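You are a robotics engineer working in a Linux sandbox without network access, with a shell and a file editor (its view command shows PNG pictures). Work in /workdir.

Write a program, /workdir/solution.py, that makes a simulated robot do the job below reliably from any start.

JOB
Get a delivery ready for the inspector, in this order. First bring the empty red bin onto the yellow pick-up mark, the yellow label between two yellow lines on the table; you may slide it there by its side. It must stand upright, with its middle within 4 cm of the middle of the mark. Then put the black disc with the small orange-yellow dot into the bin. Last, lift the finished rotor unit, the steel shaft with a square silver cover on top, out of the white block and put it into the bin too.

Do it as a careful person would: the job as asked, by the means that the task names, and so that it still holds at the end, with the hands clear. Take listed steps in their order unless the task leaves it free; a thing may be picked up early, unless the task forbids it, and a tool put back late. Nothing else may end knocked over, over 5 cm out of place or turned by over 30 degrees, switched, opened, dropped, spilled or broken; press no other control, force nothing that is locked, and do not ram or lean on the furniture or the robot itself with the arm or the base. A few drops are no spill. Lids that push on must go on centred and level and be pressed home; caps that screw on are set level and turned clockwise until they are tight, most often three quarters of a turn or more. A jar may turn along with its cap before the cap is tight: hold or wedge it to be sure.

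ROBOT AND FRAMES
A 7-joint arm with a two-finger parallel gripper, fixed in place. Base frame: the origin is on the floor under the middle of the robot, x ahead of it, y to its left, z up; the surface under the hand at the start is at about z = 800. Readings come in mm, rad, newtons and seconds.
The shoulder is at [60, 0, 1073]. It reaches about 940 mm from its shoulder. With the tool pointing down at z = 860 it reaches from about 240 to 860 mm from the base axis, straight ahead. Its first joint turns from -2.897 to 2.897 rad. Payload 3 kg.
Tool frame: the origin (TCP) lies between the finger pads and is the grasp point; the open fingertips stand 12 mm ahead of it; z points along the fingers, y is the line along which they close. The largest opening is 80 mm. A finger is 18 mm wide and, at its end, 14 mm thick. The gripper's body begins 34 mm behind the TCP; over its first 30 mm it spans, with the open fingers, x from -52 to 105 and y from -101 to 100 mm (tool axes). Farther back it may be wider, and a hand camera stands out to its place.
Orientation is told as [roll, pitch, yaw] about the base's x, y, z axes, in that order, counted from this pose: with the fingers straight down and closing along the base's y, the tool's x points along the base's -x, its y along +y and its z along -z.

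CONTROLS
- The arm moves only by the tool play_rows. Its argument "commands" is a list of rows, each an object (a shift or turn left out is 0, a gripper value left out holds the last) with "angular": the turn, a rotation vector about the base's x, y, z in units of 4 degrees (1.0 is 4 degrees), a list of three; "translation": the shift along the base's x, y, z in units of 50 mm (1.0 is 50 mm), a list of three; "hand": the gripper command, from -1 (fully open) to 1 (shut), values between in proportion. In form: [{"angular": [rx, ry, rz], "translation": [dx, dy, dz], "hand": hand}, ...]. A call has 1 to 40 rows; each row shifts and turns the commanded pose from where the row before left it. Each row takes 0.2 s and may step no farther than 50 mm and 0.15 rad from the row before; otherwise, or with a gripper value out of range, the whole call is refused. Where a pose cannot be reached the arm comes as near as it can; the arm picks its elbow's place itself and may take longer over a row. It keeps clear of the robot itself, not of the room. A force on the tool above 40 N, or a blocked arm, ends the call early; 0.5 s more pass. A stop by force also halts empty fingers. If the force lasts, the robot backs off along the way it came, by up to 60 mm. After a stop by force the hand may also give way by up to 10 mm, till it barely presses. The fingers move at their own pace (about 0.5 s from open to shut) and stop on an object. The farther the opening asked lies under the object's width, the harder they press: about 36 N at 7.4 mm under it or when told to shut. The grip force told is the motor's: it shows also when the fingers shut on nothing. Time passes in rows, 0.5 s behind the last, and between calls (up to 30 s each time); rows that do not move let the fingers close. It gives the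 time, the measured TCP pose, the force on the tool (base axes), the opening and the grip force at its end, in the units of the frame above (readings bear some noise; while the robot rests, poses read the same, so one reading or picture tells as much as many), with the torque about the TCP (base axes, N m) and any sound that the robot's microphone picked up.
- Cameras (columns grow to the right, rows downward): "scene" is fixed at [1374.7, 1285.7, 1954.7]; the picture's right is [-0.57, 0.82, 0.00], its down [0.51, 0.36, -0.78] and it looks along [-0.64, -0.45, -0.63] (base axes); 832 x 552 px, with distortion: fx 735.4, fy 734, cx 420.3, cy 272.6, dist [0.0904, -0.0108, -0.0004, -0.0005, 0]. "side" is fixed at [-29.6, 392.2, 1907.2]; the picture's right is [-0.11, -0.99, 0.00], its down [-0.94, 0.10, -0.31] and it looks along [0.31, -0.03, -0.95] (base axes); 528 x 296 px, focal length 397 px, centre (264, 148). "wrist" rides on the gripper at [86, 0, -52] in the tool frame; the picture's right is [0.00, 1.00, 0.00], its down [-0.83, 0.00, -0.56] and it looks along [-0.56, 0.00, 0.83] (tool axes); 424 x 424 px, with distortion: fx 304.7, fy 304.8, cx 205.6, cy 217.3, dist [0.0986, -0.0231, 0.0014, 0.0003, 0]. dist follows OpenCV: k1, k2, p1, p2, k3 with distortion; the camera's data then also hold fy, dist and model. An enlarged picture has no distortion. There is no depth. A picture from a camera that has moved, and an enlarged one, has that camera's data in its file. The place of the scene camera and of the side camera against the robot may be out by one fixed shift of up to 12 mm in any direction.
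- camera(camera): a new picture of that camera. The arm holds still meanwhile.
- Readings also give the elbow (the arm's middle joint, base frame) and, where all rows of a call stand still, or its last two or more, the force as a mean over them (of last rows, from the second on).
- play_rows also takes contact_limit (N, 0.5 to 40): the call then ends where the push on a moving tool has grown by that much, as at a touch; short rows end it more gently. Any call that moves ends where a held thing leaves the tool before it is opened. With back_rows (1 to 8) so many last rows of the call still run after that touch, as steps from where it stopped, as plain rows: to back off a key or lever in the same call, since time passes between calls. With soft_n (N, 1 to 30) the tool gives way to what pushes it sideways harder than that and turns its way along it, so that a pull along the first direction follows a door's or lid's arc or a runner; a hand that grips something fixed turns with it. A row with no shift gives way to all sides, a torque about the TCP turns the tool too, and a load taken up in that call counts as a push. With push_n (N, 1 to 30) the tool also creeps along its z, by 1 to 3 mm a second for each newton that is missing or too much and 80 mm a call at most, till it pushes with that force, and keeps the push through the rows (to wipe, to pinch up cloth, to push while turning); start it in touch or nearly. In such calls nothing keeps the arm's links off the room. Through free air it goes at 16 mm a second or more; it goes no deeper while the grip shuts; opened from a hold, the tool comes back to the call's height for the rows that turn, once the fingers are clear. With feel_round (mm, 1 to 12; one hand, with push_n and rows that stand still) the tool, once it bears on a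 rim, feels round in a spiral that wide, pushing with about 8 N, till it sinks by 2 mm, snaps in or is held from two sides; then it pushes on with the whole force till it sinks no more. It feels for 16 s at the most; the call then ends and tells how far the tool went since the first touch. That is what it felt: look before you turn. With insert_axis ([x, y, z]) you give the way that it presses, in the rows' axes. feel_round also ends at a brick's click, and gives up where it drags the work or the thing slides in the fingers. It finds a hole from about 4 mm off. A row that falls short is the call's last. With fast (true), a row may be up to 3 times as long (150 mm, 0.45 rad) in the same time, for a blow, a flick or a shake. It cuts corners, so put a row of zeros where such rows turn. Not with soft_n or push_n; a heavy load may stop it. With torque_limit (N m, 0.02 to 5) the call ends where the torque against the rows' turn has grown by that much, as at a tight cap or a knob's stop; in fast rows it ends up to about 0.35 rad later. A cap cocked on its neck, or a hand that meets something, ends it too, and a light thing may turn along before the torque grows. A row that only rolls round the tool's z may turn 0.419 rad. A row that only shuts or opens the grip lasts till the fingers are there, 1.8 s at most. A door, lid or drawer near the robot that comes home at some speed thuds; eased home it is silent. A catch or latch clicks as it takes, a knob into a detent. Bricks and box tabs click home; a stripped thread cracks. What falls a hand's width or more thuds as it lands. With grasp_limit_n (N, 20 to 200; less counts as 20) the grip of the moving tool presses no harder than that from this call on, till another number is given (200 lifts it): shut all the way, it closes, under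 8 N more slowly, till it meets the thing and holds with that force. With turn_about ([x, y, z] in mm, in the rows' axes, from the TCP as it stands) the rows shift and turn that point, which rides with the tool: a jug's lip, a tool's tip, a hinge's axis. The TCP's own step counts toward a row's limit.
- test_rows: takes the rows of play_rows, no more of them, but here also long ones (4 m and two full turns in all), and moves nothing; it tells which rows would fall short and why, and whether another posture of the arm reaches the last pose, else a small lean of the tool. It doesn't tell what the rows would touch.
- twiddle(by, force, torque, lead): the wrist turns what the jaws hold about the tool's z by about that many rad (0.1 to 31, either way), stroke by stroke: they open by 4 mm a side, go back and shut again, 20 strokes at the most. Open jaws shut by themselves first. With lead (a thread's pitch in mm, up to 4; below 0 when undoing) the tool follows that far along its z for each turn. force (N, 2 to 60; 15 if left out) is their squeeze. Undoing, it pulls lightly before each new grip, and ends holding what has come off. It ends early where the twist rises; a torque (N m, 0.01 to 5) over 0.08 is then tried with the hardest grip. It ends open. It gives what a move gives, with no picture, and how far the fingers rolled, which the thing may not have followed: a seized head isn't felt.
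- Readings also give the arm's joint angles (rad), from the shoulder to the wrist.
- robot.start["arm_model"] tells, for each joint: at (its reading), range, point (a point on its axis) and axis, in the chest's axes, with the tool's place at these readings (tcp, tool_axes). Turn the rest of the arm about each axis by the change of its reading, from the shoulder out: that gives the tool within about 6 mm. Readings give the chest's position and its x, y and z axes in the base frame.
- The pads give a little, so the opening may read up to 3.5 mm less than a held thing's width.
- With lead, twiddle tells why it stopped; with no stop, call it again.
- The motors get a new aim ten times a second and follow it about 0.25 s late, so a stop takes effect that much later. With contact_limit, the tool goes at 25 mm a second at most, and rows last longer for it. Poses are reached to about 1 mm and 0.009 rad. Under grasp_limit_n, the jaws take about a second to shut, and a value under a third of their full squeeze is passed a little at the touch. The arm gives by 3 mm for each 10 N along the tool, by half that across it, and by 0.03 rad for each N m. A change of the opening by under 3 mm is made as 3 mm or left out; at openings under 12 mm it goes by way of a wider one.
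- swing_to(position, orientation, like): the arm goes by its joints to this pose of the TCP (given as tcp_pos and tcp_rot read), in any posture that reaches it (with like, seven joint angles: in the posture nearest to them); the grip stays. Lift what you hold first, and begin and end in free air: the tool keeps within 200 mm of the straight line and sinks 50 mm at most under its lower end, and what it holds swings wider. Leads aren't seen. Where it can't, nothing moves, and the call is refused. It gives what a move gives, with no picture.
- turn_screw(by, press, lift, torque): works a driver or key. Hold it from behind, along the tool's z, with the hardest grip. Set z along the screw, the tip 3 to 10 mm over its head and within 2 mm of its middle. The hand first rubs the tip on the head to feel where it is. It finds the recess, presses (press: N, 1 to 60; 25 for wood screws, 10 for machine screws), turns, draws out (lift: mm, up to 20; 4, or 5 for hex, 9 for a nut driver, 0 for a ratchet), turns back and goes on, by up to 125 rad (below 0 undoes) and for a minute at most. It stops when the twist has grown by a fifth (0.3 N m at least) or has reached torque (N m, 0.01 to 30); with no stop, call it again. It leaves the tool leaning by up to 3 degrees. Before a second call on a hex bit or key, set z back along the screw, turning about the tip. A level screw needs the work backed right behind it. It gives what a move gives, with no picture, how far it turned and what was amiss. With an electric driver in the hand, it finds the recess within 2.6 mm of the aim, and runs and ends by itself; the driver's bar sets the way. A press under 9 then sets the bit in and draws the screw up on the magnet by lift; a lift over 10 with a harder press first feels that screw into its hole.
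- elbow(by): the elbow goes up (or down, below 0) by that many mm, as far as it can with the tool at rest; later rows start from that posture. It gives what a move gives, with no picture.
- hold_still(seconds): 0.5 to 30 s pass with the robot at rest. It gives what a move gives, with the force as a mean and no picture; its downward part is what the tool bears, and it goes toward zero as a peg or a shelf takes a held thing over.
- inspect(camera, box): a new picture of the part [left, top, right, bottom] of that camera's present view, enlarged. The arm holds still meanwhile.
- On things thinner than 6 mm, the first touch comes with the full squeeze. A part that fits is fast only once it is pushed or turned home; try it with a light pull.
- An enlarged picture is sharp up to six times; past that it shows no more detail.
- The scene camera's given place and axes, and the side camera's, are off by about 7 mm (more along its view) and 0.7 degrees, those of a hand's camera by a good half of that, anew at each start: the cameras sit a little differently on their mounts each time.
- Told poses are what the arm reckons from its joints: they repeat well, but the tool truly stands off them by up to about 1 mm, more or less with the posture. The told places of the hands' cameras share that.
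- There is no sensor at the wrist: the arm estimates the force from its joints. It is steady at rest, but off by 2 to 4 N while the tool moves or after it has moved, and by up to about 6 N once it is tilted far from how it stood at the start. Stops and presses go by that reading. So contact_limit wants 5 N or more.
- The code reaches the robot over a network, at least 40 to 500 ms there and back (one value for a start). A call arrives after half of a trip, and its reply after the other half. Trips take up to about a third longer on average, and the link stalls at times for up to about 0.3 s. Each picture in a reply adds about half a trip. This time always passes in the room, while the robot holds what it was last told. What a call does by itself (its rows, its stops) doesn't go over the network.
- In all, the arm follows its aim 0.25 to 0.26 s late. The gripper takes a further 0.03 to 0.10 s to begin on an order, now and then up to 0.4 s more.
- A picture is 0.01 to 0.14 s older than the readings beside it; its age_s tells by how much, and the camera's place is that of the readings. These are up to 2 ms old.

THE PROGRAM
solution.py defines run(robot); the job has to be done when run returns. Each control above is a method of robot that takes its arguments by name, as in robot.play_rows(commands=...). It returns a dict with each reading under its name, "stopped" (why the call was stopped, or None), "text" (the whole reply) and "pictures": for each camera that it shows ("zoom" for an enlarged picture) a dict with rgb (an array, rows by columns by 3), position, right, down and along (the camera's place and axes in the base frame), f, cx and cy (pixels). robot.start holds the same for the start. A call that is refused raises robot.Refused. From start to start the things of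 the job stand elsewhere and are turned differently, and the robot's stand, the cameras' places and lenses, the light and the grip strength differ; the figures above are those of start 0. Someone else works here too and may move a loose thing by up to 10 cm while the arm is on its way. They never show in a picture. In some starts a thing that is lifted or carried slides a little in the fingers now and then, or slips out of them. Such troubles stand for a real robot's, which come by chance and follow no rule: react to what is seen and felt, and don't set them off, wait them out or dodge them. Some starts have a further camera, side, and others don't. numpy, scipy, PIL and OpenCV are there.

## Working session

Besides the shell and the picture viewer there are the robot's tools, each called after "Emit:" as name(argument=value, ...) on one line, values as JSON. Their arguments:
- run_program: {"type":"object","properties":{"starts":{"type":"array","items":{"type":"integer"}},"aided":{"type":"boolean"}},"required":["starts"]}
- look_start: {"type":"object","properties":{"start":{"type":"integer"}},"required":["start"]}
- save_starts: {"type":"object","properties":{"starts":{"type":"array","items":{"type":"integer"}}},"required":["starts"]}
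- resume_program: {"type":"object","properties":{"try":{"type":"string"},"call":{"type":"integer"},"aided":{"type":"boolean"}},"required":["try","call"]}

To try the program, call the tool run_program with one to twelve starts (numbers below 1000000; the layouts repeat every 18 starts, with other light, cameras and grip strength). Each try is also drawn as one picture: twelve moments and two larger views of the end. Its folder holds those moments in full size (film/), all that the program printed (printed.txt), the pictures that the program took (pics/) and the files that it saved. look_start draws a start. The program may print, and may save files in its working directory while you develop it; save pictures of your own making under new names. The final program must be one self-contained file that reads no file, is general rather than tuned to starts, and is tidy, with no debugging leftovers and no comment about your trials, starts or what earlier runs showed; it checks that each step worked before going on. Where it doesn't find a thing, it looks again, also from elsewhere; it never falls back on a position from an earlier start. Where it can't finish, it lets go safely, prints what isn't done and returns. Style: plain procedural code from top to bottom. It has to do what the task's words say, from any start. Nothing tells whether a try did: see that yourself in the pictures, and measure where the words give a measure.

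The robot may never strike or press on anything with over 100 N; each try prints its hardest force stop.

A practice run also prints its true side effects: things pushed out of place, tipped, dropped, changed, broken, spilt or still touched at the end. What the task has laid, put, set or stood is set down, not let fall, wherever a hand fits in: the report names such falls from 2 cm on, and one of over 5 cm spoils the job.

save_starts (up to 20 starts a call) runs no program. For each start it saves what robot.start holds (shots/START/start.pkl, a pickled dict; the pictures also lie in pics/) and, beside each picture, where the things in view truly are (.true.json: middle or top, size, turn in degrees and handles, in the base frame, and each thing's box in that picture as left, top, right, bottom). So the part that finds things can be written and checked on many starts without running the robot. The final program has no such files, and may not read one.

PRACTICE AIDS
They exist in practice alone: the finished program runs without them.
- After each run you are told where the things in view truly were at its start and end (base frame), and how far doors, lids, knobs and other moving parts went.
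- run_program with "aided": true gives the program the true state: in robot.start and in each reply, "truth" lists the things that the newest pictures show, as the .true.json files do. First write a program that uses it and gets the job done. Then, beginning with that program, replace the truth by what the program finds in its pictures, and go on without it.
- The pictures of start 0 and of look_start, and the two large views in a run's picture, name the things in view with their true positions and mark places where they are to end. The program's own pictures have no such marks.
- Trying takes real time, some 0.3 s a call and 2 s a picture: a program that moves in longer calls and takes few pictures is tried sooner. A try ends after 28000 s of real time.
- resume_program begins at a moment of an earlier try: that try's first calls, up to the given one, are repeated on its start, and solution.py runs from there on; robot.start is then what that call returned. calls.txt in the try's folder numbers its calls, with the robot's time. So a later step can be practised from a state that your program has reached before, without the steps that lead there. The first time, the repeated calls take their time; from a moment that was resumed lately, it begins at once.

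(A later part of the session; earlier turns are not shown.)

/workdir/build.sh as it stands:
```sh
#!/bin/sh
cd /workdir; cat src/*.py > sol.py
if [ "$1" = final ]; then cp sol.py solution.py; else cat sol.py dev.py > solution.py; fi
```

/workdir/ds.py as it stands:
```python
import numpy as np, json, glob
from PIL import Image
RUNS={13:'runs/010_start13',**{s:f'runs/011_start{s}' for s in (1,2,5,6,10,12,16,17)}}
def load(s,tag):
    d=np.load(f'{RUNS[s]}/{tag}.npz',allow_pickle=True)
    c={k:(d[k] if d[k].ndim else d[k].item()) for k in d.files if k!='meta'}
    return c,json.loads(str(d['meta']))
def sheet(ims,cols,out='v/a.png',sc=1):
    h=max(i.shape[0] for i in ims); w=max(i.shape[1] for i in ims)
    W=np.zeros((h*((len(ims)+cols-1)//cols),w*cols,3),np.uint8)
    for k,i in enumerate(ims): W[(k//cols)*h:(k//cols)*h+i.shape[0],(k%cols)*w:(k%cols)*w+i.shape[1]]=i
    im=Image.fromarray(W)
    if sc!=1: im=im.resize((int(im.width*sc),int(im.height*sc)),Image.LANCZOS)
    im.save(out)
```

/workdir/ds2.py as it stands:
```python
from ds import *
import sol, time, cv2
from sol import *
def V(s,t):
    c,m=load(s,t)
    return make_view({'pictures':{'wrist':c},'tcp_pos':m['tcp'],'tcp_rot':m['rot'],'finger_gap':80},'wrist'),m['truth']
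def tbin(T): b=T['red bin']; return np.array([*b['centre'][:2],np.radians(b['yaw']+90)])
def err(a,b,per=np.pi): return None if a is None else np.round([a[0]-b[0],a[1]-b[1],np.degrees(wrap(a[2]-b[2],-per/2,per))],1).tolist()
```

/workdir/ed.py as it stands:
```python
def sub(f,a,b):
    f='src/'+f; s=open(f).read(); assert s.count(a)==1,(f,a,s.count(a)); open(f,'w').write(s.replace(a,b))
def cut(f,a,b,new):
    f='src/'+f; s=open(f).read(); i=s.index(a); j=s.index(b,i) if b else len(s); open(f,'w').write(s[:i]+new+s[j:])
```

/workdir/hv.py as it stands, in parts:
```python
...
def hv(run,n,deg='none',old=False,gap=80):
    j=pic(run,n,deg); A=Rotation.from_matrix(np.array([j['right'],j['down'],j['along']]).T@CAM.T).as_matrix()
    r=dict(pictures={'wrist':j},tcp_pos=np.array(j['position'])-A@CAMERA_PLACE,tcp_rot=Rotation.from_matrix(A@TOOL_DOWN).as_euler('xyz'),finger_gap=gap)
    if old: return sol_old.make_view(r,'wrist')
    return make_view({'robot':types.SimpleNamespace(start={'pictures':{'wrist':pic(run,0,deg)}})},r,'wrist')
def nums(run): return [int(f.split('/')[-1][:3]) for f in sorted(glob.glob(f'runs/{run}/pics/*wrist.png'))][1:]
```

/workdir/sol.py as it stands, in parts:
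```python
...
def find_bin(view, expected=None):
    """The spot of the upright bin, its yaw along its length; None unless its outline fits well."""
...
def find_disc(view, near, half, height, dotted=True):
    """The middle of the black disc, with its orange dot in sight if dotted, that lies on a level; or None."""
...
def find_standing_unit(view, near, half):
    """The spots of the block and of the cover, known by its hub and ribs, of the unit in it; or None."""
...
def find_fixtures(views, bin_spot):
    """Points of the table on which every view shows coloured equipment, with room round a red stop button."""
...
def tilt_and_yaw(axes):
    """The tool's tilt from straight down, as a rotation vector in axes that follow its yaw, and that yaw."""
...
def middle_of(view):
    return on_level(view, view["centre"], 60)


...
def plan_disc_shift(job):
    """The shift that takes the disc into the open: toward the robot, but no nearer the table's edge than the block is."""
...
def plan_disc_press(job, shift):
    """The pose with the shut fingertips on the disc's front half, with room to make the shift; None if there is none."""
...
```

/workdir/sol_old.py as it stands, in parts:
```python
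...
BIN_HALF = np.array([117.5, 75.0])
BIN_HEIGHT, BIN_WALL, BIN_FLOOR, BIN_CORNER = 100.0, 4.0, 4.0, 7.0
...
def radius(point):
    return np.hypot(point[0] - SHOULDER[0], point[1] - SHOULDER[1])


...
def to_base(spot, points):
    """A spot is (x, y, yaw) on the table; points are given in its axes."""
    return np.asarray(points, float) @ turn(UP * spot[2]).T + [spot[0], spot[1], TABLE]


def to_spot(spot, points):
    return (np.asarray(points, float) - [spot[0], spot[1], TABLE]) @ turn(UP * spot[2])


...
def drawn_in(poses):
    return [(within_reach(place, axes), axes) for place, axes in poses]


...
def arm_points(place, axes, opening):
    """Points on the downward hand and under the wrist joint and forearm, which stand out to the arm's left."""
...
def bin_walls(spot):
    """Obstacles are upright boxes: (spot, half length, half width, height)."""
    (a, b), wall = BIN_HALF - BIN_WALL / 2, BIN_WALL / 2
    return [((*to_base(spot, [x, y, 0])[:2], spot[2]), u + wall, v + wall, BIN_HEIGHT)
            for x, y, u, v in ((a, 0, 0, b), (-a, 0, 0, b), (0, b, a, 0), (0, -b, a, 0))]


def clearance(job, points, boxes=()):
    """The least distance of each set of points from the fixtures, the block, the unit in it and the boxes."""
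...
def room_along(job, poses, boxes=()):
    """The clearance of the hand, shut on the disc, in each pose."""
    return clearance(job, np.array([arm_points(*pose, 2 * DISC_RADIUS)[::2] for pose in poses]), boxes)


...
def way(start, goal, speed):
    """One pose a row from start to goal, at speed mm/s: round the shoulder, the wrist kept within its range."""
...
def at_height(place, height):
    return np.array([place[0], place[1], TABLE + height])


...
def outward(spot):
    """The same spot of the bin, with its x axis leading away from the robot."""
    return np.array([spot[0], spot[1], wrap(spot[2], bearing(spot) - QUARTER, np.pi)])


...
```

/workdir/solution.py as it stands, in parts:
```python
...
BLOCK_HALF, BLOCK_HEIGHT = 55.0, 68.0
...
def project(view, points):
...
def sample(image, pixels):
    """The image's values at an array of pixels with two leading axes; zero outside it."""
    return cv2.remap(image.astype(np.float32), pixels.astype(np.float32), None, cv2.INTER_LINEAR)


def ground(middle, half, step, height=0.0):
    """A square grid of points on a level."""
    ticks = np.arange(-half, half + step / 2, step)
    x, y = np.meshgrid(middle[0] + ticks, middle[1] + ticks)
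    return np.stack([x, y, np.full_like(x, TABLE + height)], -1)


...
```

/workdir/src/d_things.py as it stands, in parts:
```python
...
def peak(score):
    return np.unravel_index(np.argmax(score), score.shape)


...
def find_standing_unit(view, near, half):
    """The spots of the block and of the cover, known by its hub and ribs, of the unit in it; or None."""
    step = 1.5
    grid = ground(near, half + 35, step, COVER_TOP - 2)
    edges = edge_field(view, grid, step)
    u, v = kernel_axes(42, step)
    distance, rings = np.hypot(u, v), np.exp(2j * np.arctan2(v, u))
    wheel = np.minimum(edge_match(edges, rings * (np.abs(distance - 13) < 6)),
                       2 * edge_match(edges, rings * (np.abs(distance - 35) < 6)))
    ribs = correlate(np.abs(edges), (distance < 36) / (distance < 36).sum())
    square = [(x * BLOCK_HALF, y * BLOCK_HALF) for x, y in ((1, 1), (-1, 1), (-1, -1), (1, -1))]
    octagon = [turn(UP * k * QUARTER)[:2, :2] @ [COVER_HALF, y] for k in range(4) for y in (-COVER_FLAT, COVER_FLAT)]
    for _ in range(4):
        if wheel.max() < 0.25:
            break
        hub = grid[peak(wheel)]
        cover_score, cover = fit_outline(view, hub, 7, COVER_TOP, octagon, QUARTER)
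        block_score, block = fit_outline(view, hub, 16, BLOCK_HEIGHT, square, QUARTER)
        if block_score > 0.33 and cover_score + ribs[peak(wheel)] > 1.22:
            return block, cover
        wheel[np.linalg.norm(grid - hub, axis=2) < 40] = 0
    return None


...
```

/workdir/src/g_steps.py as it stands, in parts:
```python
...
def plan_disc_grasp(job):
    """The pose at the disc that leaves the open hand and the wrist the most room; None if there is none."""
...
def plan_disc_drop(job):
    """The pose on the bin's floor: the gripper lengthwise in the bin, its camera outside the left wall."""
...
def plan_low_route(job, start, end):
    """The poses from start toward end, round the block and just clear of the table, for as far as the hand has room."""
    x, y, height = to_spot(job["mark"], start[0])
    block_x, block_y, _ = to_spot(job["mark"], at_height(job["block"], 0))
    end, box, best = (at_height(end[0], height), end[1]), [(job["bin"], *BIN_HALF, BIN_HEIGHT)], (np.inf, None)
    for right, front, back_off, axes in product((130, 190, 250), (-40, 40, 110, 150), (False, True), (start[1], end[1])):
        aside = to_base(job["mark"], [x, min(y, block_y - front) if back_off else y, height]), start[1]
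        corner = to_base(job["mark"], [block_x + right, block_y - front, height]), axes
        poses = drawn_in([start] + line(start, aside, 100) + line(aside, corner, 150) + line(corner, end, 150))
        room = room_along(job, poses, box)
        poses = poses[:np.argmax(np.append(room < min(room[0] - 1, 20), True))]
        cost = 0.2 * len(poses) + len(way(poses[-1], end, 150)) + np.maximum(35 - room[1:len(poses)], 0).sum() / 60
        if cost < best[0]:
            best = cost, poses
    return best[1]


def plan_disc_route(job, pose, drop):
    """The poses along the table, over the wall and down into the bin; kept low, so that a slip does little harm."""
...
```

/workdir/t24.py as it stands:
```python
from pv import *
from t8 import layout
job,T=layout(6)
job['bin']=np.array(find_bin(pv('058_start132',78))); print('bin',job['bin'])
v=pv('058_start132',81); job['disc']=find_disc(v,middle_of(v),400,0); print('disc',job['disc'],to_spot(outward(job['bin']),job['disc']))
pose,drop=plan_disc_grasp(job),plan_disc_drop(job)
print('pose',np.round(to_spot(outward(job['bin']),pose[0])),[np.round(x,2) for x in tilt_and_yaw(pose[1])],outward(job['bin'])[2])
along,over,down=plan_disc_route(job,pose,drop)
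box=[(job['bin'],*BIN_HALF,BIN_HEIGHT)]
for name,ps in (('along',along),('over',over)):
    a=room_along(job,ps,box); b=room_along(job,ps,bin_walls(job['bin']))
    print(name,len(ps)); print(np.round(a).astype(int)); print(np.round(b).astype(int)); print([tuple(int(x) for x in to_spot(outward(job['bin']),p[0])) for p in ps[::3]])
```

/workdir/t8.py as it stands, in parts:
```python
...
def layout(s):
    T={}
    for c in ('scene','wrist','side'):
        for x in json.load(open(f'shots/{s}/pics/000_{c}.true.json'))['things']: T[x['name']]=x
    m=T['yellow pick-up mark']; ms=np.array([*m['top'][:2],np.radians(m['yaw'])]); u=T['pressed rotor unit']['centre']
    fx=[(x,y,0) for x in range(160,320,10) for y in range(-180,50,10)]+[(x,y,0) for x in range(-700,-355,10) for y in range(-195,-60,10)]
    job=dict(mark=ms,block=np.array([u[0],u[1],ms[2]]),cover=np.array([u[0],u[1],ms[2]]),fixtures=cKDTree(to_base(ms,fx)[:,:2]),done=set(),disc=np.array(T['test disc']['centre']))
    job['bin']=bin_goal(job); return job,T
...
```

```bash
cd /workdir && sed -n 50,100p runs/058_start132/calls.txt | cut -c1-200; cat runs/058_start132/printed.txt
```

```text
50 111.4 s play_rows
51 111.5 s camera
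52 118.4 s play_rows
53 119.8 s play_rows
54 122.8 s play_rows
55 124.3 s play_rows
56 125.8 s play_rows
57 125.9 s camera
58 129.0 s play_rows
59 130.2 s play_rows
60 133.4 s play_rows
61 133.5 s camera
62 133.9 s camera
63 138.1 s play_rows
64 138.2 s camera
65 142.3 s play_rows
66 143.7 s play_rows
67 148.9 s play_rows
68 150.3 s play_rows
69 154.3 s play_rows
70 160.4 s play_rows
71 162.4 s play_rows
72 163.6 s play_rows
73 166.4 s play_rows
74 166.5 s camera
75 170.7 s play_rows
76 170.8 s camera
77 174.5 s play_rows
78 174.6 s camera
79 179.3 s play_rows
80 179.4 s camera
81 185.5 s play_rows
82 185.6 s camera
83 186.6 s play_rows
84 187.8 s play_rows
85 192.3 s play_rows
86 194.8 s swing_to
87 194.8 s camera
88 198.8 s play_rows
89 198.8 s camera
90 202.6 s play_rows
91 202.6 s camera
92 203.6 s play_rows
93 207.8 s play_rows
94 207.9 s camera
95 211.7 s play_rows
96 211.8 s camera
97 215.3 s play_rows
98 215.4 s camera
99 216.4 s play_rows
100 220.6 s play_rows
Trouble: the disc slipped out of the fingers.
Trouble: the disc slipped out of the fingers.
Trouble: the disc slipped out of the fingers.
Trouble: the disc slipped out of the fingers.
Trouble: the bin is no longer where it was.
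Trouble: the arm fell short of its aim.
Trouble: the arm fell short of its aim.
Trouble: the arm fell short of its aim.
Trouble: the arm fell short of its aim.
Trouble: the arm fell short of its aim.
Not done: the bin is not on the mark; the disc is not in the bin; the rotor unit is not in the bin.
```

```bash
cd /workdir && cp -r src src_bak9 && cat > e1.py <<'EOF'
from ed import *
sub('g_steps.py', '''    end, box, best = (at_height(end[0], height), end[1]), [(job["bin"], *BIN_HALF, BIN_HEIGHT)], (np.inf, None)
''', '''    end, box = (at_height(end[0], height), end[1]), [(job["bin"], *BIN_HALF, BIN_HEIGHT)]
    best = len(way(start, end, 150)), drawn_in([start])
''')
sub('g_steps.py', '''        poses = poses[:np.argmax(np.append(room < min(room[0] - 1, 20), True))]
''', '''        cramped = room < np.clip(np.maximum.accumulate(room) - 1, 6, 20)
        poses = poses[:max(np.argmax(np.append(cramped, True)), 1)]
''')
EOF
PYTHONPATH=. python e1.py && ./build.sh final && python t24.py && cat > t32.py <<'EOF'
from t8 import *
import sol_old
rng=np.random.default_rng(1)
for s in range(18):
    try: job,T=layout(s)
    except Exception as e: print(s,'skip',e); continue
    pose,drop=plan_disc_grasp(job),plan_disc_drop(job)
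    if pose is None: print(s,'no grasp'); continue
    out=[]
    for m in (sol_old,sol):
        a,o,d=m.plan_disc_route(job,pose,drop)
        r=room_along(job,a,bin_walls(job['bin'])); r2=room_along(job,o,bin_walls(job['bin']))
        out.append(f'low {len(a):2d} r0 {r[0]:3.0f} min {r.min():3.0f} over {len(o):2d} min {r2.min():3.0f} top {max(p[0][2] for p in o)-800:.0f}')
    print(s,' | '.join(out))
EOF
python t32.py
```

```text
bin [568.82499692 605.86618589   0.80392574]
disc [468.97425 657.2903  806.5    ] [-32.25518883 107.58352088   6.5       ]
pose [-32. 109.  14.] [array([0.  , 0.12, 0.  ]), np.float64(2.37)] 0.8039257373112234
along 1
[0]
[21]
[(-32, 108, 42)]
over 33
[22 23 30 29 27 26 25 25 24 24 25 25 26 27 29 29 30 30 31 32 34 36 40 44
 48 53 59 63 61 40 18 17 17]
[22 23 30 29 27 26 25 25 24 24 25 25 26 27 29 29 30 30 31 32 34 36 40 44
 48 53 59 63 61 40 18 17 36]
[(-32, 108, 71), (-33, 110, 129), (-37, 115, 129), (-41, 119, 129), (-44, 124, 129), (-48, 129, 129), (-52, 134, 129), (-56, 138, 129), (-59, 143, 129), (-63, 148, 129), (-31, 89, 129)]
0 low 18 r0 196 min  21 over  8 min  14 top 127 | low 18 r0 196 min  21 over  8 min  14 top 127
1 low 31 r0  42 min  23 over  8 min  14 top 127 | low 31 r0  42 min  23 over  8 min  14 top 127
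2 low 25 r0  28 min  23 over  8 min  14 top 127 | low 25 r0  28 min  23 over  8 min  14 top 127
3 low 19 r0  56 min  21 over 12 min  14 top 127 | low 19 r0  56 min  21 over 12 min  14 top 127
4 low 28 r0  41 min  23 over  8 min  14 top 127 | low 28 r0  41 min  23 over  8 min  14 top 127
5 low 20 r0  23 min  23 over 16 min  27 top 164 | low 20 r0  23 min  23 over 16 min  27 top 164
6 low 25 r0  37 min  24 over 14 min  18 top 142 | low 25 r0  37 min  24 over 14 min  18 top 142
7 low 32 r0  32 min  21 over  8 min  17 top 130 | low 32 r0  32 min  21 over  8 min  17 top 130
8 low 22 r0  35 min  22 over  9 min  20 top 133 | low 22 r0  35 min  22 over  9 min  20 top 133
9 low 13 r0  74 min  26 over 11 min  14 top 127 | low 13 r0  74 min  26 over 11 min  14 top 127
10 low 33 r0  36 min  21 over  9 min  20 top 133 | low 33 r0  36 min  21 over  9 min  20 top 133
11 low 16 r0 151 min  23 over  8 min  14 top 129 | low 16 r0 151 min  23 over  8 min  14 top 129
12 low 23 r0  62 min  22 over  8 min  14 top 127 | low 23 r0  62 min  22 over  8 min  14 top 127
13 low 28 r0  53 min  23 over  8 min  14 top 127 | low 28 r0  53 min  23 over  8 min  14 top 127
14 low 23 r0  39 min  35 over 13 min  14 top 127 | low 23 r0  39 min  35 over 13 min  14 top 127
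15 low 18 r0  73 min  33 over 14 min  18 top 142 | low 18 r0  73 min  33 over 14 min  18 top 142
16 low 17 r0  31 min  21 over 10 min  14 top 127 | low 17 r0  31 min  21 over 10 min  14 top 127
17 low 33 r0  31 min  31 over 13 min  17 top 130 | low 33 r0  31 min  31 over 13 min  17 top 130
```

```bash
cd /workdir && cat > t33.py <<'EOF'
from t8 import *
import sol_old
from multiprocessing import Pool
def dense(poses):
    out=[poses[0]]
    for a,b in zip(poses,poses[1:]):
        for t in (1/3,2/3,1):
            R=Rotation.from_rotvec(t*Rotation.from_matrix(b[1]@a[1].T).as_rotvec()).as_matrix()@a[1]
            out.append((a[0]+(b[0]-a[0])*t,R))
    return out
def one(k):
    rng=np.random.default_rng(k); s=k%18
    job,T=layout(s); sp=outward(job['bin'])
    for _ in range(100):
        p=to_base(sp,[rng.uniform(-260,120),rng.uniform(-120,330),6.5])
        if clearance(job,p[None],[(sp,*BIN_HALF,BIN_HEIGHT)])>29.5 and radius(p)<860: break
    job['disc']=p
    pose,drop=plan_disc_grasp(job),plan_disc_drop(job)
    if pose is None: return None
    res=[]
    for m in (sol_old,sol):
        a,o,d=m.plan_disc_route(job,pose,drop)
        ps=dense([pose]+a+o)
        r=clearance(job,np.array([arm_points(*q,59) for q in ps]),bin_walls(job['bin']))
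        res.append((r[0],r.min(),int(r.argmin())//3,len(a),len(o)))
    return k,to_spot(sp,p)[:2].round(),res
if __name__=='__main__':
    with Pool(4) as P: R=[r for r in P.map(one,range(360)) if r]
    print(len(R))
    for i in (0,1): print('version',i,'min<3:',sum(r[2][i][1]<min(3,r[2][i][0]-.5) for r in R),'min<0:',sum(r[2][i][1]<0 for r in R),'mean over',np.mean([r[2][i][4] for r in R]))
    for r in R:
        if r[2][1][1]<min(3,r[2][1][0]-.5): print(r[0],r[1],np.round(r[2],1).tolist())
EOF
nproc; time OMP_NUM_THREADS=1 python t33.py
```

```text
2
329
version 0 min<3: 9 min<0: 6 mean over 12.249240121580547
version 1 min<3: 2 min<0: 1 mean over 12.927051671732523
339 [-149.  286.] [[6.5, -4.8, 10.0, 1.0, 32.0], [6.5, -4.8, 10.0, 1.0, 32.0]]
341 [-80. 294.] [[2.6, 0.8, 0.0, 1.0, 39.0], [2.6, 0.8, 0.0, 1.0, 39.0]]
real	6m36.923s
user	12m55.688s
sys	0m5.112s
```

```bash
cd /workdir && cat > t34.py <<'EOF'
from t33 import *
for k in (339,341):
    rng=np.random.default_rng(k); s=k%18
    job,T=layout(s); sp=outward(job['bin'])
    for _ in range(100):
        p=to_base(sp,[rng.uniform(-260,120),rng.uniform(-120,330),6.5])
        if clearance(job,p[None],[(sp,*BIN_HALF,BIN_HEIGHT)])>29.5 and radius(p)<860: break
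    job['disc']=p
    pose,drop=plan_disc_grasp(job),plan_disc_drop(job)
    a,o,d=plan_disc_route(job,pose,drop)
    print('block',to_spot(sp,at_height(job['block'],0)).round(),'disc',to_spot(sp,p).round(),tilt_and_yaw(pose[1]),sp[2])
    for q in ([pose]+a+o)[:16]:
        pts=arm_points(*q,59); r=clearance(job,pts[:,None],bin_walls(job['bin']))
        print(to_spot(sp,q[0]).round(),round(r.min(),1),((pts[r.argmin()]-q[0])@q[1]).round(),to_spot(sp,pts[r.argmin()]).round(),round(float(room_along(job,[q])[0]),1))
EOF
python t34.py
```

```text
block [-286.  197.    0.] disc [-149.  286.    6.] (array([0., 0., 0.]), np.float64(1.8325957145940457)) 0.7853981633974482
[-149.  286.   14.] 6.5 [ 132.   44. -159.] [-253.  194.  172.] 6.5
[-149.  286.   42.] 10.7 [ -25.   76. -105.] [-202.  346.  146.] 10.7
[-149.  286.   70.] 10.7 [ -25.   76. -105.] [-202.  346.  175.] 10.7
[-149.  286.   99.] 10.7 [ -25.   76. -105.] [-202.  346.  204.] 10.7
[-149.  286.  128.] 10.7 [ -25.   76. -105.] [-202.  346.  233.] 10.7
[-149.  286.  157.] 10.7 [ -25.   76. -105.] [-202.  346.  262.] 10.7
[-149.  286.  186.] 10.7 [ -25.   76. -105.] [-202.  346.  291.] 10.7
[-149.  286.  215.] 10.7 [ -25.   76. -105.] [-202.  346.  320.] 10.7
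[-145.  280.  215.] 3.9 [ -25.   86. -105.] [-198.  352.  320.] 3.9
[-141.  273.  215.] -3.6 [ -24.  101. -100.] [-196.  361.  316.] -1.5
[-137.  267.  215.] -2.8 [-20. 101. -62.] [-184.  358.  278.] -1.6
[-133.  260.  215.] -3.5 [ -24.  101. -100.] [-164.  359.  316.] 1.4
[-129.  254.  215.] 0.1 [ -25.  101. -105.] [-147.  355.  321.] 4.1
[-125.  247.  215.] 5.5 [-22. 101. -81.] [-133.  350.  297.] 10.0
[-121.  241.  215.] 11.6 [ -25.  101. -105.] [-114.  343.  321.] 16.5
[-117.  234.  215.] 19.3 [-17. 101. -34.] [-105.  336.  250.] 24.3
block [-230.  275.    0.] disc [-80. 294.   6.] (array([-5.05086581e-02, -2.51260739e-01,  6.56377152e-18]), np.float64(2.8860751727219616)) 0.7853981633974482
[-79. 291.  18.] 2.6 [-17. 101. -34.] [-172.  247.   50.] 6.9
[-84. 288.  46.] 8.2 [ -7. 101. -34.] [-172.  236.   76.] 10.3
[-84. 288.  75.] 15.0 [-17. 101. -34.] [-177.  244.  107.] 19.3
[-84. 288. 103.] 15.0 [-17. 101. -34.] [-177.  244.  136.] 19.3
[-85. 288. 132.] 14.0 [-17. 101. -34.] [-178.  243.  164.] 18.3
[-87. 286. 161.] 24.2 [-52. -25. -46.] [-88. 331. 219.] 24.2
[-83. 284. 161.] 26.2 [-52. -25. -46.] [-78. 329. 219.] 26.2
[-83. 280. 161.] 26.6 [  7. 101. -34.] [-176.  236.  188.] 29.7
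[-82. 275. 161.] 24.1 [ 17. 101. -34.] [-179.  234.  186.] 27.1
[-81. 271. 161.] 22.5 [ 17. 101. -34.] [-182.  241.  186.] 25.2
[-81. 266. 161.] 22.2 [ 17. 101. -34.] [-184.  249.  187.] 24.5
[-80. 262. 161.] 22.4 [ 17. 101. -34.] [-185.  257.  187.] 24.6
[-80. 257. 161.] 23.2 [ 17. 101. -34.] [-184.  265.  188.] 25.3
[-79. 253. 161.] 24.6 [ 17. 101. -34.] [-181.  273.  188.] 26.9
[-78. 248. 161.] 26.9 [ 17. 101. -34.] [-177.  281.  189.] 29.5
[-78. 244. 161.] 30.4 [ 17. 101. -34.] [-172.  288.  189.] 33.2
```

```bash
cd /workdir && cat t31.py; cat t28.py
```

```text
import pickle,numpy as np
np.set_printoptions(suppress=True,precision=2)
C=pickle.load(open('v/cands0.pkl','rb'))+pickle.load(open('v/cands1.pkl','rb'))
A=np.array([c[3:] for c in C],float); deg=np.array([c[2] for c in C])
w,cs,rb,bs,sat,d,standing=A[:,1:].T; true=d<16
def rep(name,ok):
    print(name,[f"{g}: T {int((ok&true&(deg==g)).sum())}/{int((true&(deg==g)).sum())} F {int((ok&~true&(deg==g)).sum())}" for g in ('none','over','over2')])
rep('old',(w>.25)&(bs>.33)&(cs+rb>1.22))
b=(w>.25)&(bs>.33*(1-sat))
for k,t in ((.45,1.7),(.5,1.7),(.5,1.75),(.6,1.77),(.4,1.68)): rep(f'2cs {k} {t}',b&(2*cs+rb+k*sat>t))
rep('two',b&(cs+rb+.45*sat>1.22)&(cs+.2*sat>.44))
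rep('cs only',b&(cs+.2*sat>.44))
ok=b&(2*cs+rb+.5*sat>1.72)
for i in np.where(ok!=true)[0][:25]: print(true[i],C[i][0][-3:],C[i][1:3],A[i,1:7])
from hv import *
import pickle,collections
# finders on degraded pictures against the old code on clean ones
runs=sorted(os.path.basename(d) for p in sys.argv[2].split(',') for d in glob.glob(f'runs/{p}'))
def results(m,run,deg,old):
    N=nums(run); V={n:hv(run,n,deg,old) for n in N}; out={}
    for n,v in V.items():
        c=m.middle_of(v)
        out['bin',n]=m.find_bin(v); out['disc',n]=m.find_disc(v,c,400,0)
        u=m.find_standing_unit(v,c,380); out['unit',n]=None if u is None else np.r_[u[1][:2],u[0][2]]
    b=next((out['bin',n] for n in N if out['bin',n] is not None),None)
    out['mark',0]=None if b is None else m.find_mark([V[n] for n in N[:3]],b)
    return out
for deg in sys.argv[1].split(','):
    C=collections.defaultdict(collections.Counter); bad=[]
    for run in runs:
        f=f'v/ref_{run}.pkl'
        if not os.path.exists(f): pickle.dump(results(sol_old,run,'none',True),open(f,'wb'))
        ref=pickle.load(open(f,'rb')); new=results(sol,run,deg,False)
        for k in ref:
            a,b=ref[k],new[k]
            t='-' if a is None and b is None else 'lost' if b is None else 'extra' if a is None else 'same' if apart(a,b)<5 else 'moved'
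            C[k[0]][t]+=1
            if t in('moved','extra','lost'): bad.append((run[-3:],*k,t))
    print(deg,{k:{t:n for t,n in v.items() if t!='-'} for k,v in C.items()},flush=True); pickle.dump(bad,open(f'v/bad_{deg}.pkl','wb'))
```

```bash
cd /workdir && cat > e2.py <<'EOF'
from ed import *
sub('d_things.py', '''        if block_score > 0.33 and cover_score + ribs[peak(wheel)] > 1.22:
            return block, cover
''', '''        glare = np.mean(sample(view["rgb"].min(2), project(view, ground(hub, 70, 5, BLOCK_HEIGHT))) > 0.97 * view["rgb"].max())
        if (block_score > 0.33 * (1 - glare) and cover_score + 0.2 * glare > 0.44
                and cover_score + ribs[peak(wheel)] + 0.45 * glare > 1.22):
            return block if block_score > 0.33 else cover, cover
''')
EOF
PYTHONPATH=. python e2.py && ./build.sh final && awk 'length>130' solution.py; grep -n '"block"\]' src/*.py
```

```text
src/e_motion.py:61:    boxes = list(boxes) + [(job["block"], BLOCK_HALF, BLOCK_HALF, BLOCK_HEIGHT)]
src/f_look.py:83:    job["block"], job["cover"] = search(job, lambda view: find_standing_unit(view, middle_of(view), 380),
src/f_look.py:114:        standing = find_standing_unit(views[0], job["block"], 60) if apart(near, job["block"]) < 200 else None
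src/f_look.py:116:            (job["block"], job["cover"]), job["unit"] = standing, None
src/g_steps.py:137:    front = min(to_spot(job["mark"], at_height(thing, 0))[1] for thing in (job["disc"], job["block"]))
src/g_steps.py:180:    block_x, block_y, _ = to_spot(job["mark"], at_height(job["block"], 0))
src/g_steps.py:290:    toward = wrap(job["block"][2], job["mark"][2] + 1.5 * QUARTER, QUARTER)
```

Emit:
run_program(starts=[137,3067,2054,1016,132])

```text
start 137: the program ran to its end; ended at 105 s after 47 calls; force stops 0; side effects: none; picture: runs/064_start137/film.png
truly, at the start (base frame, mm): red bin middle [310.0, 766.0, 850.0], turned -123.0 degrees; yellow pick-up mark top [546.0, 673.0, 800.0], turned -45.0 degrees; test disc middle [151.0, 459.0, 806.0], turned -71.0 degrees; pressed rotor unit middle [51.0, 765.0, 886.0], turned -45.0 degrees; arbor press ram middle [643.0, 431.0, 1123.0], slid to 0.0 (shut 0.0, open 39.0); arbor press lever middle [680.0, 404.0, 1228.0], turned to -0.0 degrees (shut 0.0, open 90.0); gauge probe middle [668.0, 40.0, 955.0], slid to -0.0 (shut 0.0, open 60.0); bench scale tare button middle [346.0, 254.0, 819.0], slid to -0.0 (shut 0.0, open 2.0); gauge measure button middle [575.0, 54.0, 842.0], slid to -0.0 (shut 0.0, open 4.0); bench scale middle [368.0, 354.0, 809.0], turned -45.0 degrees
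truly, at the end (base frame, mm): red bin middle [529.0, 658.0, 850.0], turned 136.0 degrees; yellow pick-up mark top [546.0, 673.0, 800.0], turned -45.0 degrees; test disc middle [151.0, 459.0, 806.0], turned -71.0 degrees; pressed rotor unit middle [51.0, 765.0, 886.0], turned -45.0 degrees; back cover of the pressed unit middle [51.0, 765.0, 949.0], turned to 0.0 degrees (shut 0.0, open 360.0); white unit stand middle [51.0, 765.0, 834.0], turned -45.0 degrees; bench scale middle [368.0, 354.0, 809.0], turned -45.0 degrees; bench scale tare button middle [346.0, 254.0, 819.0], slid to -0.0 (shut 0.0, open 2.0); red emergency stop middle [156.0, 856.0, 858.0], slid to 0.0 (shut 0.0, open 8.0)
truly, parts that move: arbor press ram slides from 0 (shut) to 39 (open) mm: 0 at the start, 0 to 0 on the way, 0 at the end; arbor press lever turns from 0 (shut) to 90 (open) degrees: -0 at the start, -0 to -0 on the way, -0 at the end; gauge probe slides from 0 (shut) to 60 (open) mm: -0 at the start, -0 to -0 on the way, -0 at the end; bench scale tare button slides from 0 (shut) to 2 (open) mm: -0 at the start, -0 to -0 on the way, -0 at the end; gauge measure button slides from 0 (shut) to 4 (open) mm: -0 at the start, -0 to -0 on the way, -0 at the end; back cover of the pressed unit turns from 0 (shut) to 360 (open) degrees: 0 at the start, 0 to 0 on the way, 0 at the end; red emergency stop slides from 0 (shut) to 8 (open) mm: 0 at the start, 0 to 0 on the way, 0 at the end; press power switch turns from 0 (shut) to 90 (open) degrees: 90 at the start, 90 to 90 on the way, 90 at the end
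Trouble: there is no room for the hand at the disc.
Trouble: there is no room for the hand at the disc.
Trouble: there is no room for the hand at the disc.
Trouble: there is no room for the hand at the disc.
Trouble: there is no room for the hand at the disc.
Not done: the disc is not in the bin; the rotor unit is not in the bin.

start 3067: the program ran to its end; ended at 155 s after 75 calls; force stops 0; side effects: none; picture: runs/064_start3067/film.png
truly, at the start (base frame, mm): red bin middle [281.0, 450.0, 850.0], turned -28.0 degrees; yellow pick-up mark top [581.0, 638.0, 800.0], turned -45.0 degrees; test disc middle [218.0, 633.0, 806.0], turned -7.0 degrees; pressed rotor unit middle [116.0, 699.0, 886.0], turned -45.0 degrees; arbor press ram middle [679.0, 396.0, 1123.0], slid to 0.0 (shut 0.0, open 39.0); bench scale middle [433.0, 288.0, 809.0], turned -45.0 degrees; bench scale tare button middle [411.0, 188.0, 819.0], slid to -0.0 (shut 0.0, open 2.0)
truly, at the end (base frame, mm): red bin middle [563.0, 618.0, 850.0], turned -45.0 degrees; yellow pick-up mark top [581.0, 638.0, 800.0], turned -45.0 degrees; test disc middle [541.0, 641.0, 810.0], turned 173.0 degrees; pressed rotor unit middle [568.0, 598.0, 831.0], turned -109.0 degrees; arbor press ram middle [679.0, 396.0, 1123.0], slid to 0.0 (shut 0.0, open 39.0); back cover of the pressed unit middle [612.0, 640.0, 846.0], turned to -3.7 degrees (shut 0.0, open 360.0); bench scale middle [433.0, 288.0, 809.0], turned -45.0 degrees
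truly, parts that move: arbor press ram slides from 0 (shut) to 39 (open) mm: 0 at the start, 0 to 0 on the way, 0 at the end; bench scale tare button slides from 0 (shut) to 2 (open) mm: -0 at the start, -0 to -0 on the way, -0 at the end; back cover of the pressed unit turns from 0 (shut) to 360 (open) degrees: 0 at the start, -5.2 to 0 on the way, -3.7 at the end; red emergency stop slides from 0 (shut) to 8 (open) mm: 0 at the start, 0 to 0 on the way, 0 at the end; press power switch turns from 0 (shut) to 90 (open) degrees: 90 at the start, 90 to 90 on the way, 90 at the end; counter reset button slides from 0 (shut) to 4 (open) mm: -0 at the start, -0 to -0 on the way, -0 at the end; press button slides from 0 (shut) to 4 (open) mm: -0 at the start, -0 to -0 on the way, -0 at the end
Done: the bin is on the mark, with the disc and the unit in it.

start 2054: the program ran to its end; ended at 170 s after 74 calls; force stops 0; side effects: none; picture: runs/064_start2054/film.png
truly, at the start (base frame, mm): red bin middle [306.0, 552.0, 850.0], turned -120.0 degrees; yellow pick-up mark top [616.0, 603.0, 800.0], turned -45.0 degrees; test disc middle [25.0, 611.0, 806.0], turned 136.0 degrees; pressed rotor unit middle [143.0, 673.0, 886.0], turned -45.0 degrees; back cover of the pressed unit middle [143.0, 673.0, 949.0], turned to 0.0 degrees (shut 0.0, open 360.0); white unit stand middle [143.0, 673.0, 834.0], turned -45.0 degrees
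truly, at the end (base frame, mm): red bin middle [598.0, 584.0, 850.0], turned 135.0 degrees; yellow pick-up mark top [616.0, 603.0, 800.0], turned -45.0 degrees; test disc middle [580.0, 609.0, 810.0], turned 62.0 degrees; pressed rotor unit middle [605.0, 567.0, 831.0], turned -161.0 degrees; arbor press ram middle [714.0, 361.0, 1123.0], slid to 0.0 (shut 0.0, open 39.0); arbor press lever middle [750.0, 333.0, 1228.0], turned to -0.0 degrees (shut 0.0, open 90.0); back cover of the pressed unit middle [650.0, 609.0, 846.0], turned to 8.7 degrees (shut 0.0, open 360.0); bench scale middle [460.0, 261.0, 809.0], turned -45.0 degrees
truly, parts that move: back cover of the pressed unit turns from 0 (shut) to 360 (open) degrees: 0 at the start, 0 to 8.7 on the way, 8.7 at the end; arbor press ram slides from 0 (shut) to 39 (open) mm: 0 at the start, 0 to 0 on the way, 0 at the end; red emergency stop slides from 0 (shut) to 8 (open) mm: 0 at the start, 0 to 0 on the way, 0 at the end; bench scale tare button slides from 0 (shut) to 2 (open) mm: -0 at the start, -0 to -0 on the way, -0 at the end; press power switch turns from 0 (shut) to 90 (open) degrees: 90 at the start, 90 to 90 on the way, 90 at the end; arbor press lever turns from 0 (shut) to 90 (open) degrees: -0 at the start, -0 to -0 on the way, -0 at the end; counter reset button slides from 0 (shut) to 4 (open) mm: -0 at the start, -0 to -0 on the way, -0 at the end; press button slides from 0 (shut) to 4 (open) mm: -0 at the start, -0 to -0 on the way, -0 at the end
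Done: the bin is on the mark, with the disc and the unit in it.

start 1016: the program ran to its end; ended at 178 s after 89 calls; force stops 0; side effects: none; picture: runs/064_start1016/film.png
truly, at the start (base frame, mm): red bin middle [295.0, 479.0, 850.0], turned 123.0 degrees; yellow pick-up mark top [511.0, 567.0, 800.0], turned -45.0 degrees; test disc middle [26.0, 494.0, 806.0], turned -125.0 degrees; pressed rotor unit middle [65.0, 610.0, 886.0], turned -45.0 degrees; arbor press ram middle [608.0, 325.0, 1123.0], slid to 0.0 (shut 0.0, open 39.0); arbor press lever middle [644.0, 298.0, 1228.0], turned to -0.0 degrees (shut 0.0, open 90.0); bench scale middle [382.0, 198.0, 809.0], turned -45.0 degrees; bench scale tare button middle [360.0, 98.0, 819.0], slid to -0.0 (shut 0.0, open 2.0)
truly, at the end (base frame, mm): red bin middle [510.0, 566.0, 850.0], turned 134.0 degrees; yellow pick-up mark top [511.0, 567.0, 800.0], turned -45.0 degrees; test disc middle [490.0, 587.0, 810.0], turned 162.0 degrees; pressed rotor unit middle [514.0, 543.0, 831.0], turned -161.0 degrees; arbor press ram middle [608.0, 325.0, 1123.0], slid to 0.0 (shut 0.0, open 39.0); arbor press lever middle [644.0, 298.0, 1228.0], turned to -0.0 degrees (shut 0.0, open 90.0); back cover of the pressed unit middle [558.0, 586.0, 846.0], turned to 8.8 degrees (shut 0.0, open 360.0)
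truly, parts that move: arbor press ram slides from 0 (shut) to 39 (open) mm: 0 at the start, 0 to 0 on the way, 0 at the end; arbor press lever turns from 0 (shut) to 90 (open) degrees: -0 at the start, -0 to -0 on the way, -0 at the end; bench scale tare button slides from 0 (shut) to 2 (open) mm: -0 at the start, -0 to -0 on the way, -0 at the end; back cover of the pressed unit turns from 0 (shut) to 360 (open) degrees: 0 at the start, 0 to 8.8 on the way, 8.8 at the end; red emergency stop slides from 0 (shut) to 8 (open) mm: 0 at the start, 0 to 0 on the way, 0 at the end; press power switch turns from 0 (shut) to 90 (open) degrees: 90 at the start, 90 to 90 on the way, 90 at the end; counter reset button slides from 0 (shut) to 4 (open) mm: -0 at the start, -0 to -0 on the way, -0 at the end; press button slides from 0 (shut) to 4 (open) mm: -0 at the start, -0 to -0 on the way, -0 at the end
Trouble: the disc slipped out of the fingers.
Done: the bin is on the mark, with the disc and the unit in it.

start 132: the program ran to its end; ended at 188 s after 96 calls; force stops 0; side effects: none; picture: runs/064_start132/film.png
truly, at the start (base frame, mm): red bin middle [469.0, 557.0, 850.0], turned -145.0 degrees; yellow pick-up mark top [581.0, 638.0, 800.0], turned -45.0 degrees; test disc middle [56.0, 590.0, 806.0], turned -107.0 degrees; pressed rotor unit middle [217.0, 599.0, 886.0], turned -45.0 degrees; bench scale middle [534.0, 188.0, 809.0], turned -45.0 degrees; bench scale tare button middle [512.0, 88.0, 819.0], slid to -0.0 (shut 0.0, open 2.0); arbor press ram middle [679.0, 396.0, 1123.0], slid to 0.0 (shut 0.0, open 39.0); arbor press lever middle [715.0, 369.0, 1228.0], turned to -0.0 degrees (shut 0.0, open 90.0); gauge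 measure button middle [610.0, 19.0, 842.0], slid to -0.0 (shut 0.0, open 4.0); gauge probe middle [703.0, 5.0, 955.0], slid to -0.0 (shut 0.0, open 60.0)
truly, at the end (base frame, mm): red bin middle [554.0, 627.0, 850.0], turned -44.0 degrees; yellow pick-up mark top [581.0, 638.0, 800.0], turned -45.0 degrees; test disc middle [446.0, 679.0, 806.0], turned 140.0 degrees; pressed rotor unit middle [217.0, 599.0, 886.0], turned -45.0 degrees; back cover of the pressed unit middle [217.0, 599.0, 949.0], turned to 0.0 degrees (shut 0.0, open 360.0); white unit stand middle [217.0, 599.0, 834.0], turned -45.0 degrees; red emergency stop middle [191.0, 820.0, 858.0], slid to 0.0 (shut 0.0, open 8.0); press power switch middle [124.0, 832.0, 844.0], turned to 90.0 degrees (shut 0.0, open 90.0); arbor press ram middle [679.0, 396.0, 1123.0], slid to 0.0 (shut 0.0, open 39.0); counter reset button middle [86.0, 864.0, 839.0], slid to -0.0 (shut 0.0, open 4.0)
truly, parts that move: bench scale tare button slides from 0 (shut) to 2 (open) mm: -0 at the start, -0 to -0 on the way, -0 at the end; arbor press ram slides from 0 (shut) to 39 (open) mm: 0 at the start, 0 to 0 on the way, 0 at the end; arbor press lever turns from 0 (shut) to 90 (open) degrees: -0 at the start, -0 to -0 on the way, -0 at the end; gauge measure button slides from 0 (shut) to 4 (open) mm: -0 at the start, -0 to -0 on the way, -0 at the end; gauge probe slides from 0 (shut) to 60 (open) mm: -0 at the start, -0 to -0 on the way, -0 at the end; back cover of the pressed unit turns from 0 (shut) to 360 (open) degrees: 0 at the start, 0 to 0 on the way, 0 at the end; red emergency stop slides from 0 (shut) to 8 (open) mm: 0 at the start, 0 to 0 on the way, 0 at the end; press power switch turns from 0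 (shut) to 90 (open) degrees: 90 at the start, 90 to 90 on the way, 90 at the end
Trouble: the fingers met something above the bin's wall.
Trouble: the disc slipped out of the fingers.
Trouble: the disc slipped out of the fingers.
Trouble: the disc slipped out of the fingers.
Trouble: there is no room for the hand at the disc.
Trouble: there is no room for the hand at the disc.
Trouble: there is no room for the hand at the disc.
Trouble: there is no room for the hand at the disc.
Trouble: there is no room for the hand at the disc.
Not done: the disc is not in the bin; the rotor unit is not in the bin.
```

View /workdir/runs/064_start132/film.png

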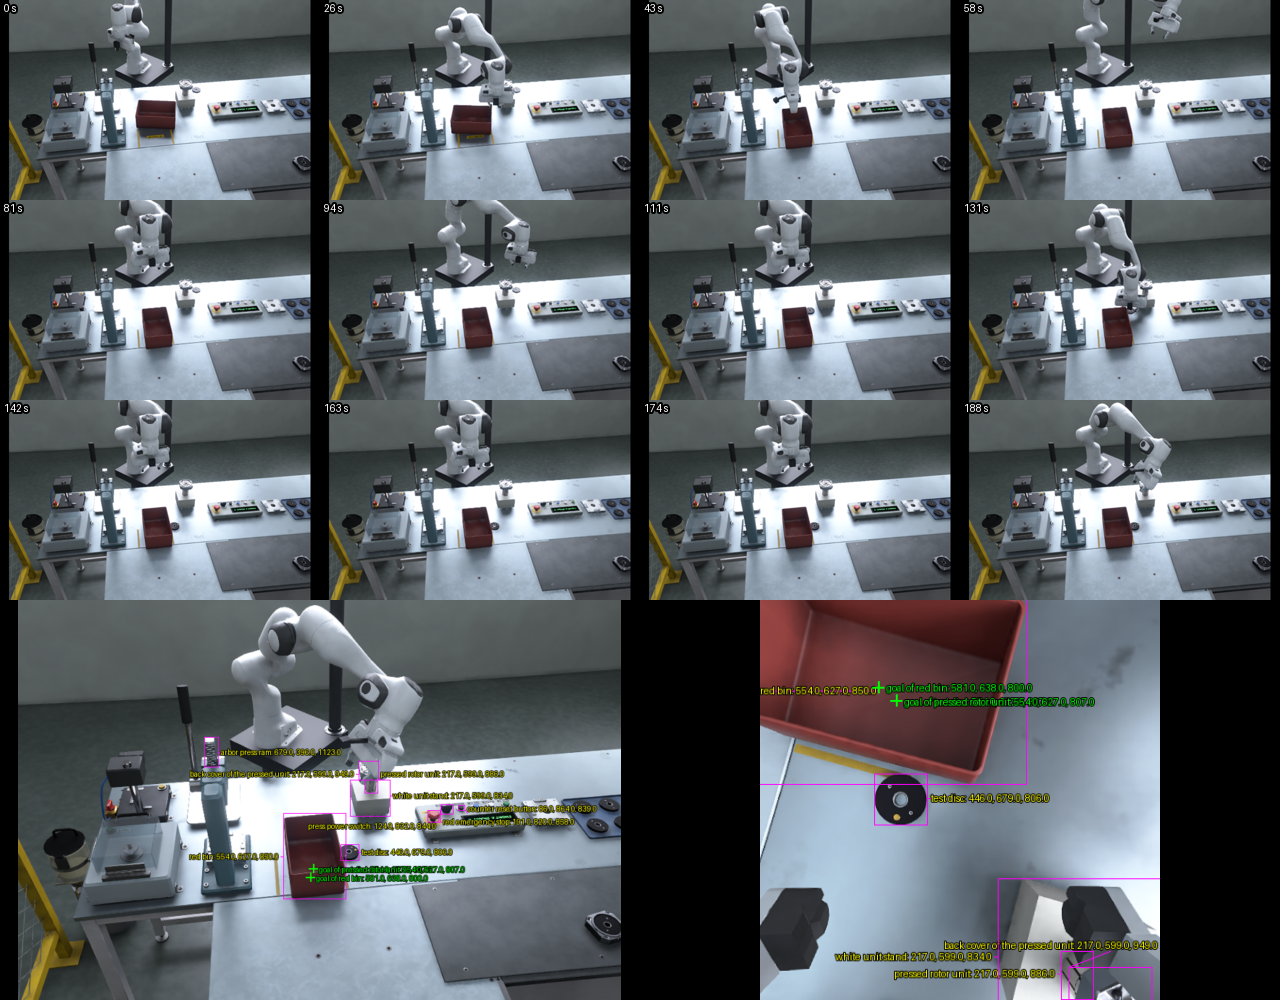

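```bash
cd /workdir && cat > t35.py <<'EOF'
from hv import *
from ds import sheet
run=sys.argv[1]; N=nums(run); print(N)
V=[hv(run,n) for n in N]
b=next(find_bin(v) for v in V if find_bin(v) is not None); print(b)
fx=find_fixtures(V[:3],b); print(len(fx))
ims=[]
for v in V[:3]:
    im=np.clip(v['rgb'],0,255).astype(np.uint8).copy(); ims.append(im.copy())
    for p in project(v,np.c_[fx,np.full(len(fx),835.)]): cv2.circle(im,(int(p[0]),int(p[1])),1,(255,0,255),-1)
    ims.append(im)
sheet(ims[0::2]+ims[1::2],3)
EOF
python t35.py 064_start137
```

```text
[2, 6, 9, 13, 16, 30, 33, 37, 40, 44, 47, 50, 53, 56, 59]
[ 3.10205358e+02  7.68622055e+02 -5.82744557e-01]
309
```

View /workdir/v/a.png

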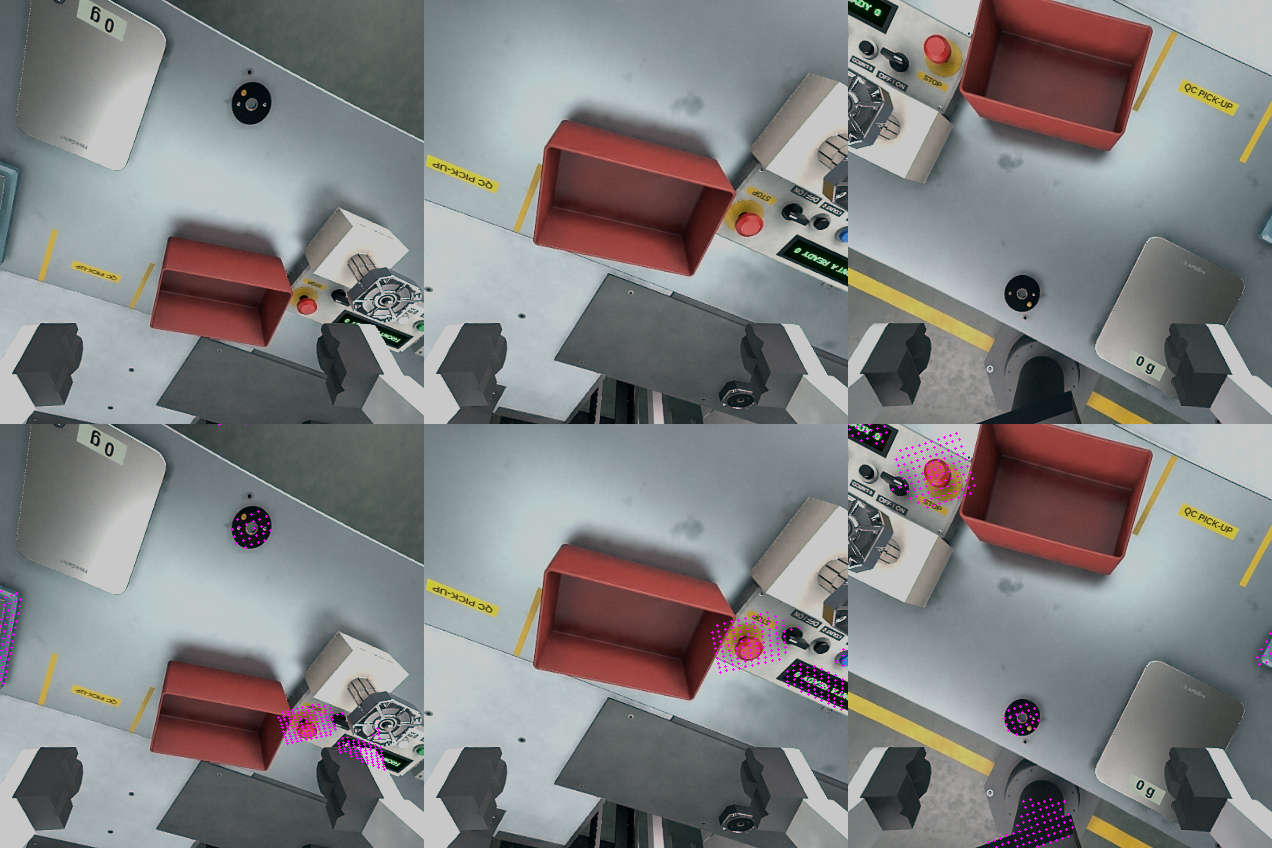

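```bash
cd /workdir && python t35.py 064_start132 && cat > t36.py <<'EOF'
from hv import *
run='064_start132'; N=nums(run); V=[hv(run,n) for n in N]
b=find_bin(V[1]); fx=find_fixtures(V[:3],b)
u=find_standing_unit(V[2],middle_of(V[2]),380) or find_standing_unit(V[0],middle_of(V[0]),380)
job=dict(mark=np.array([581,638,np.radians(-45)]),block=u[0],cover=u[1],fixtures=cKDTree(fx),bin=np.array([554,627,np.radians(46)]),disc=np.array([446,679,806.5]))
print(u, job['fixtures'].query(job['disc'][:2]))
print(plan_disc_grasp(job)); sh=plan_disc_shift(job); print(sh,plan_disc_press(job,sh))
for n,v in list(zip(N,V))[-6:]: print(n,find_bin(v),find_disc(v,middle_of(v),400,0))
EOF
python t36.py
```

```text
[2, 4, 7, 10, 18, 21, 35, 40, 42, 54, 58, 71, 74, 77, 90, 93, 95, 98, 101, 104, 107, 110, 113, 116, 119]
[468.68016254 553.25250103  -0.96176942]
190
(array([215.28606086, 593.24263586,   0.78      ]), array([215.58154513, 590.53812013,   0.72      ])) (284.98596456667826, 100)
None
[-91.70600744 -39.87490689  -0.        ] None
104 [552.9199702  622.32605818   0.79995089] None
107 [557.60381459 628.1795762    0.80469994] [449.7768  680.87448 806.5    ]
110 [553.24804239 622.01012998   0.80442697] None
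113 [557.84817758 627.76397164   0.80545538] [449.59632 681.48688 806.5    ]
116 [553.0558658  622.18873198   0.79980412] None
119 [557.8210744  627.98364359   0.80484493] [449.4384 681.2232 806.5   ]
```

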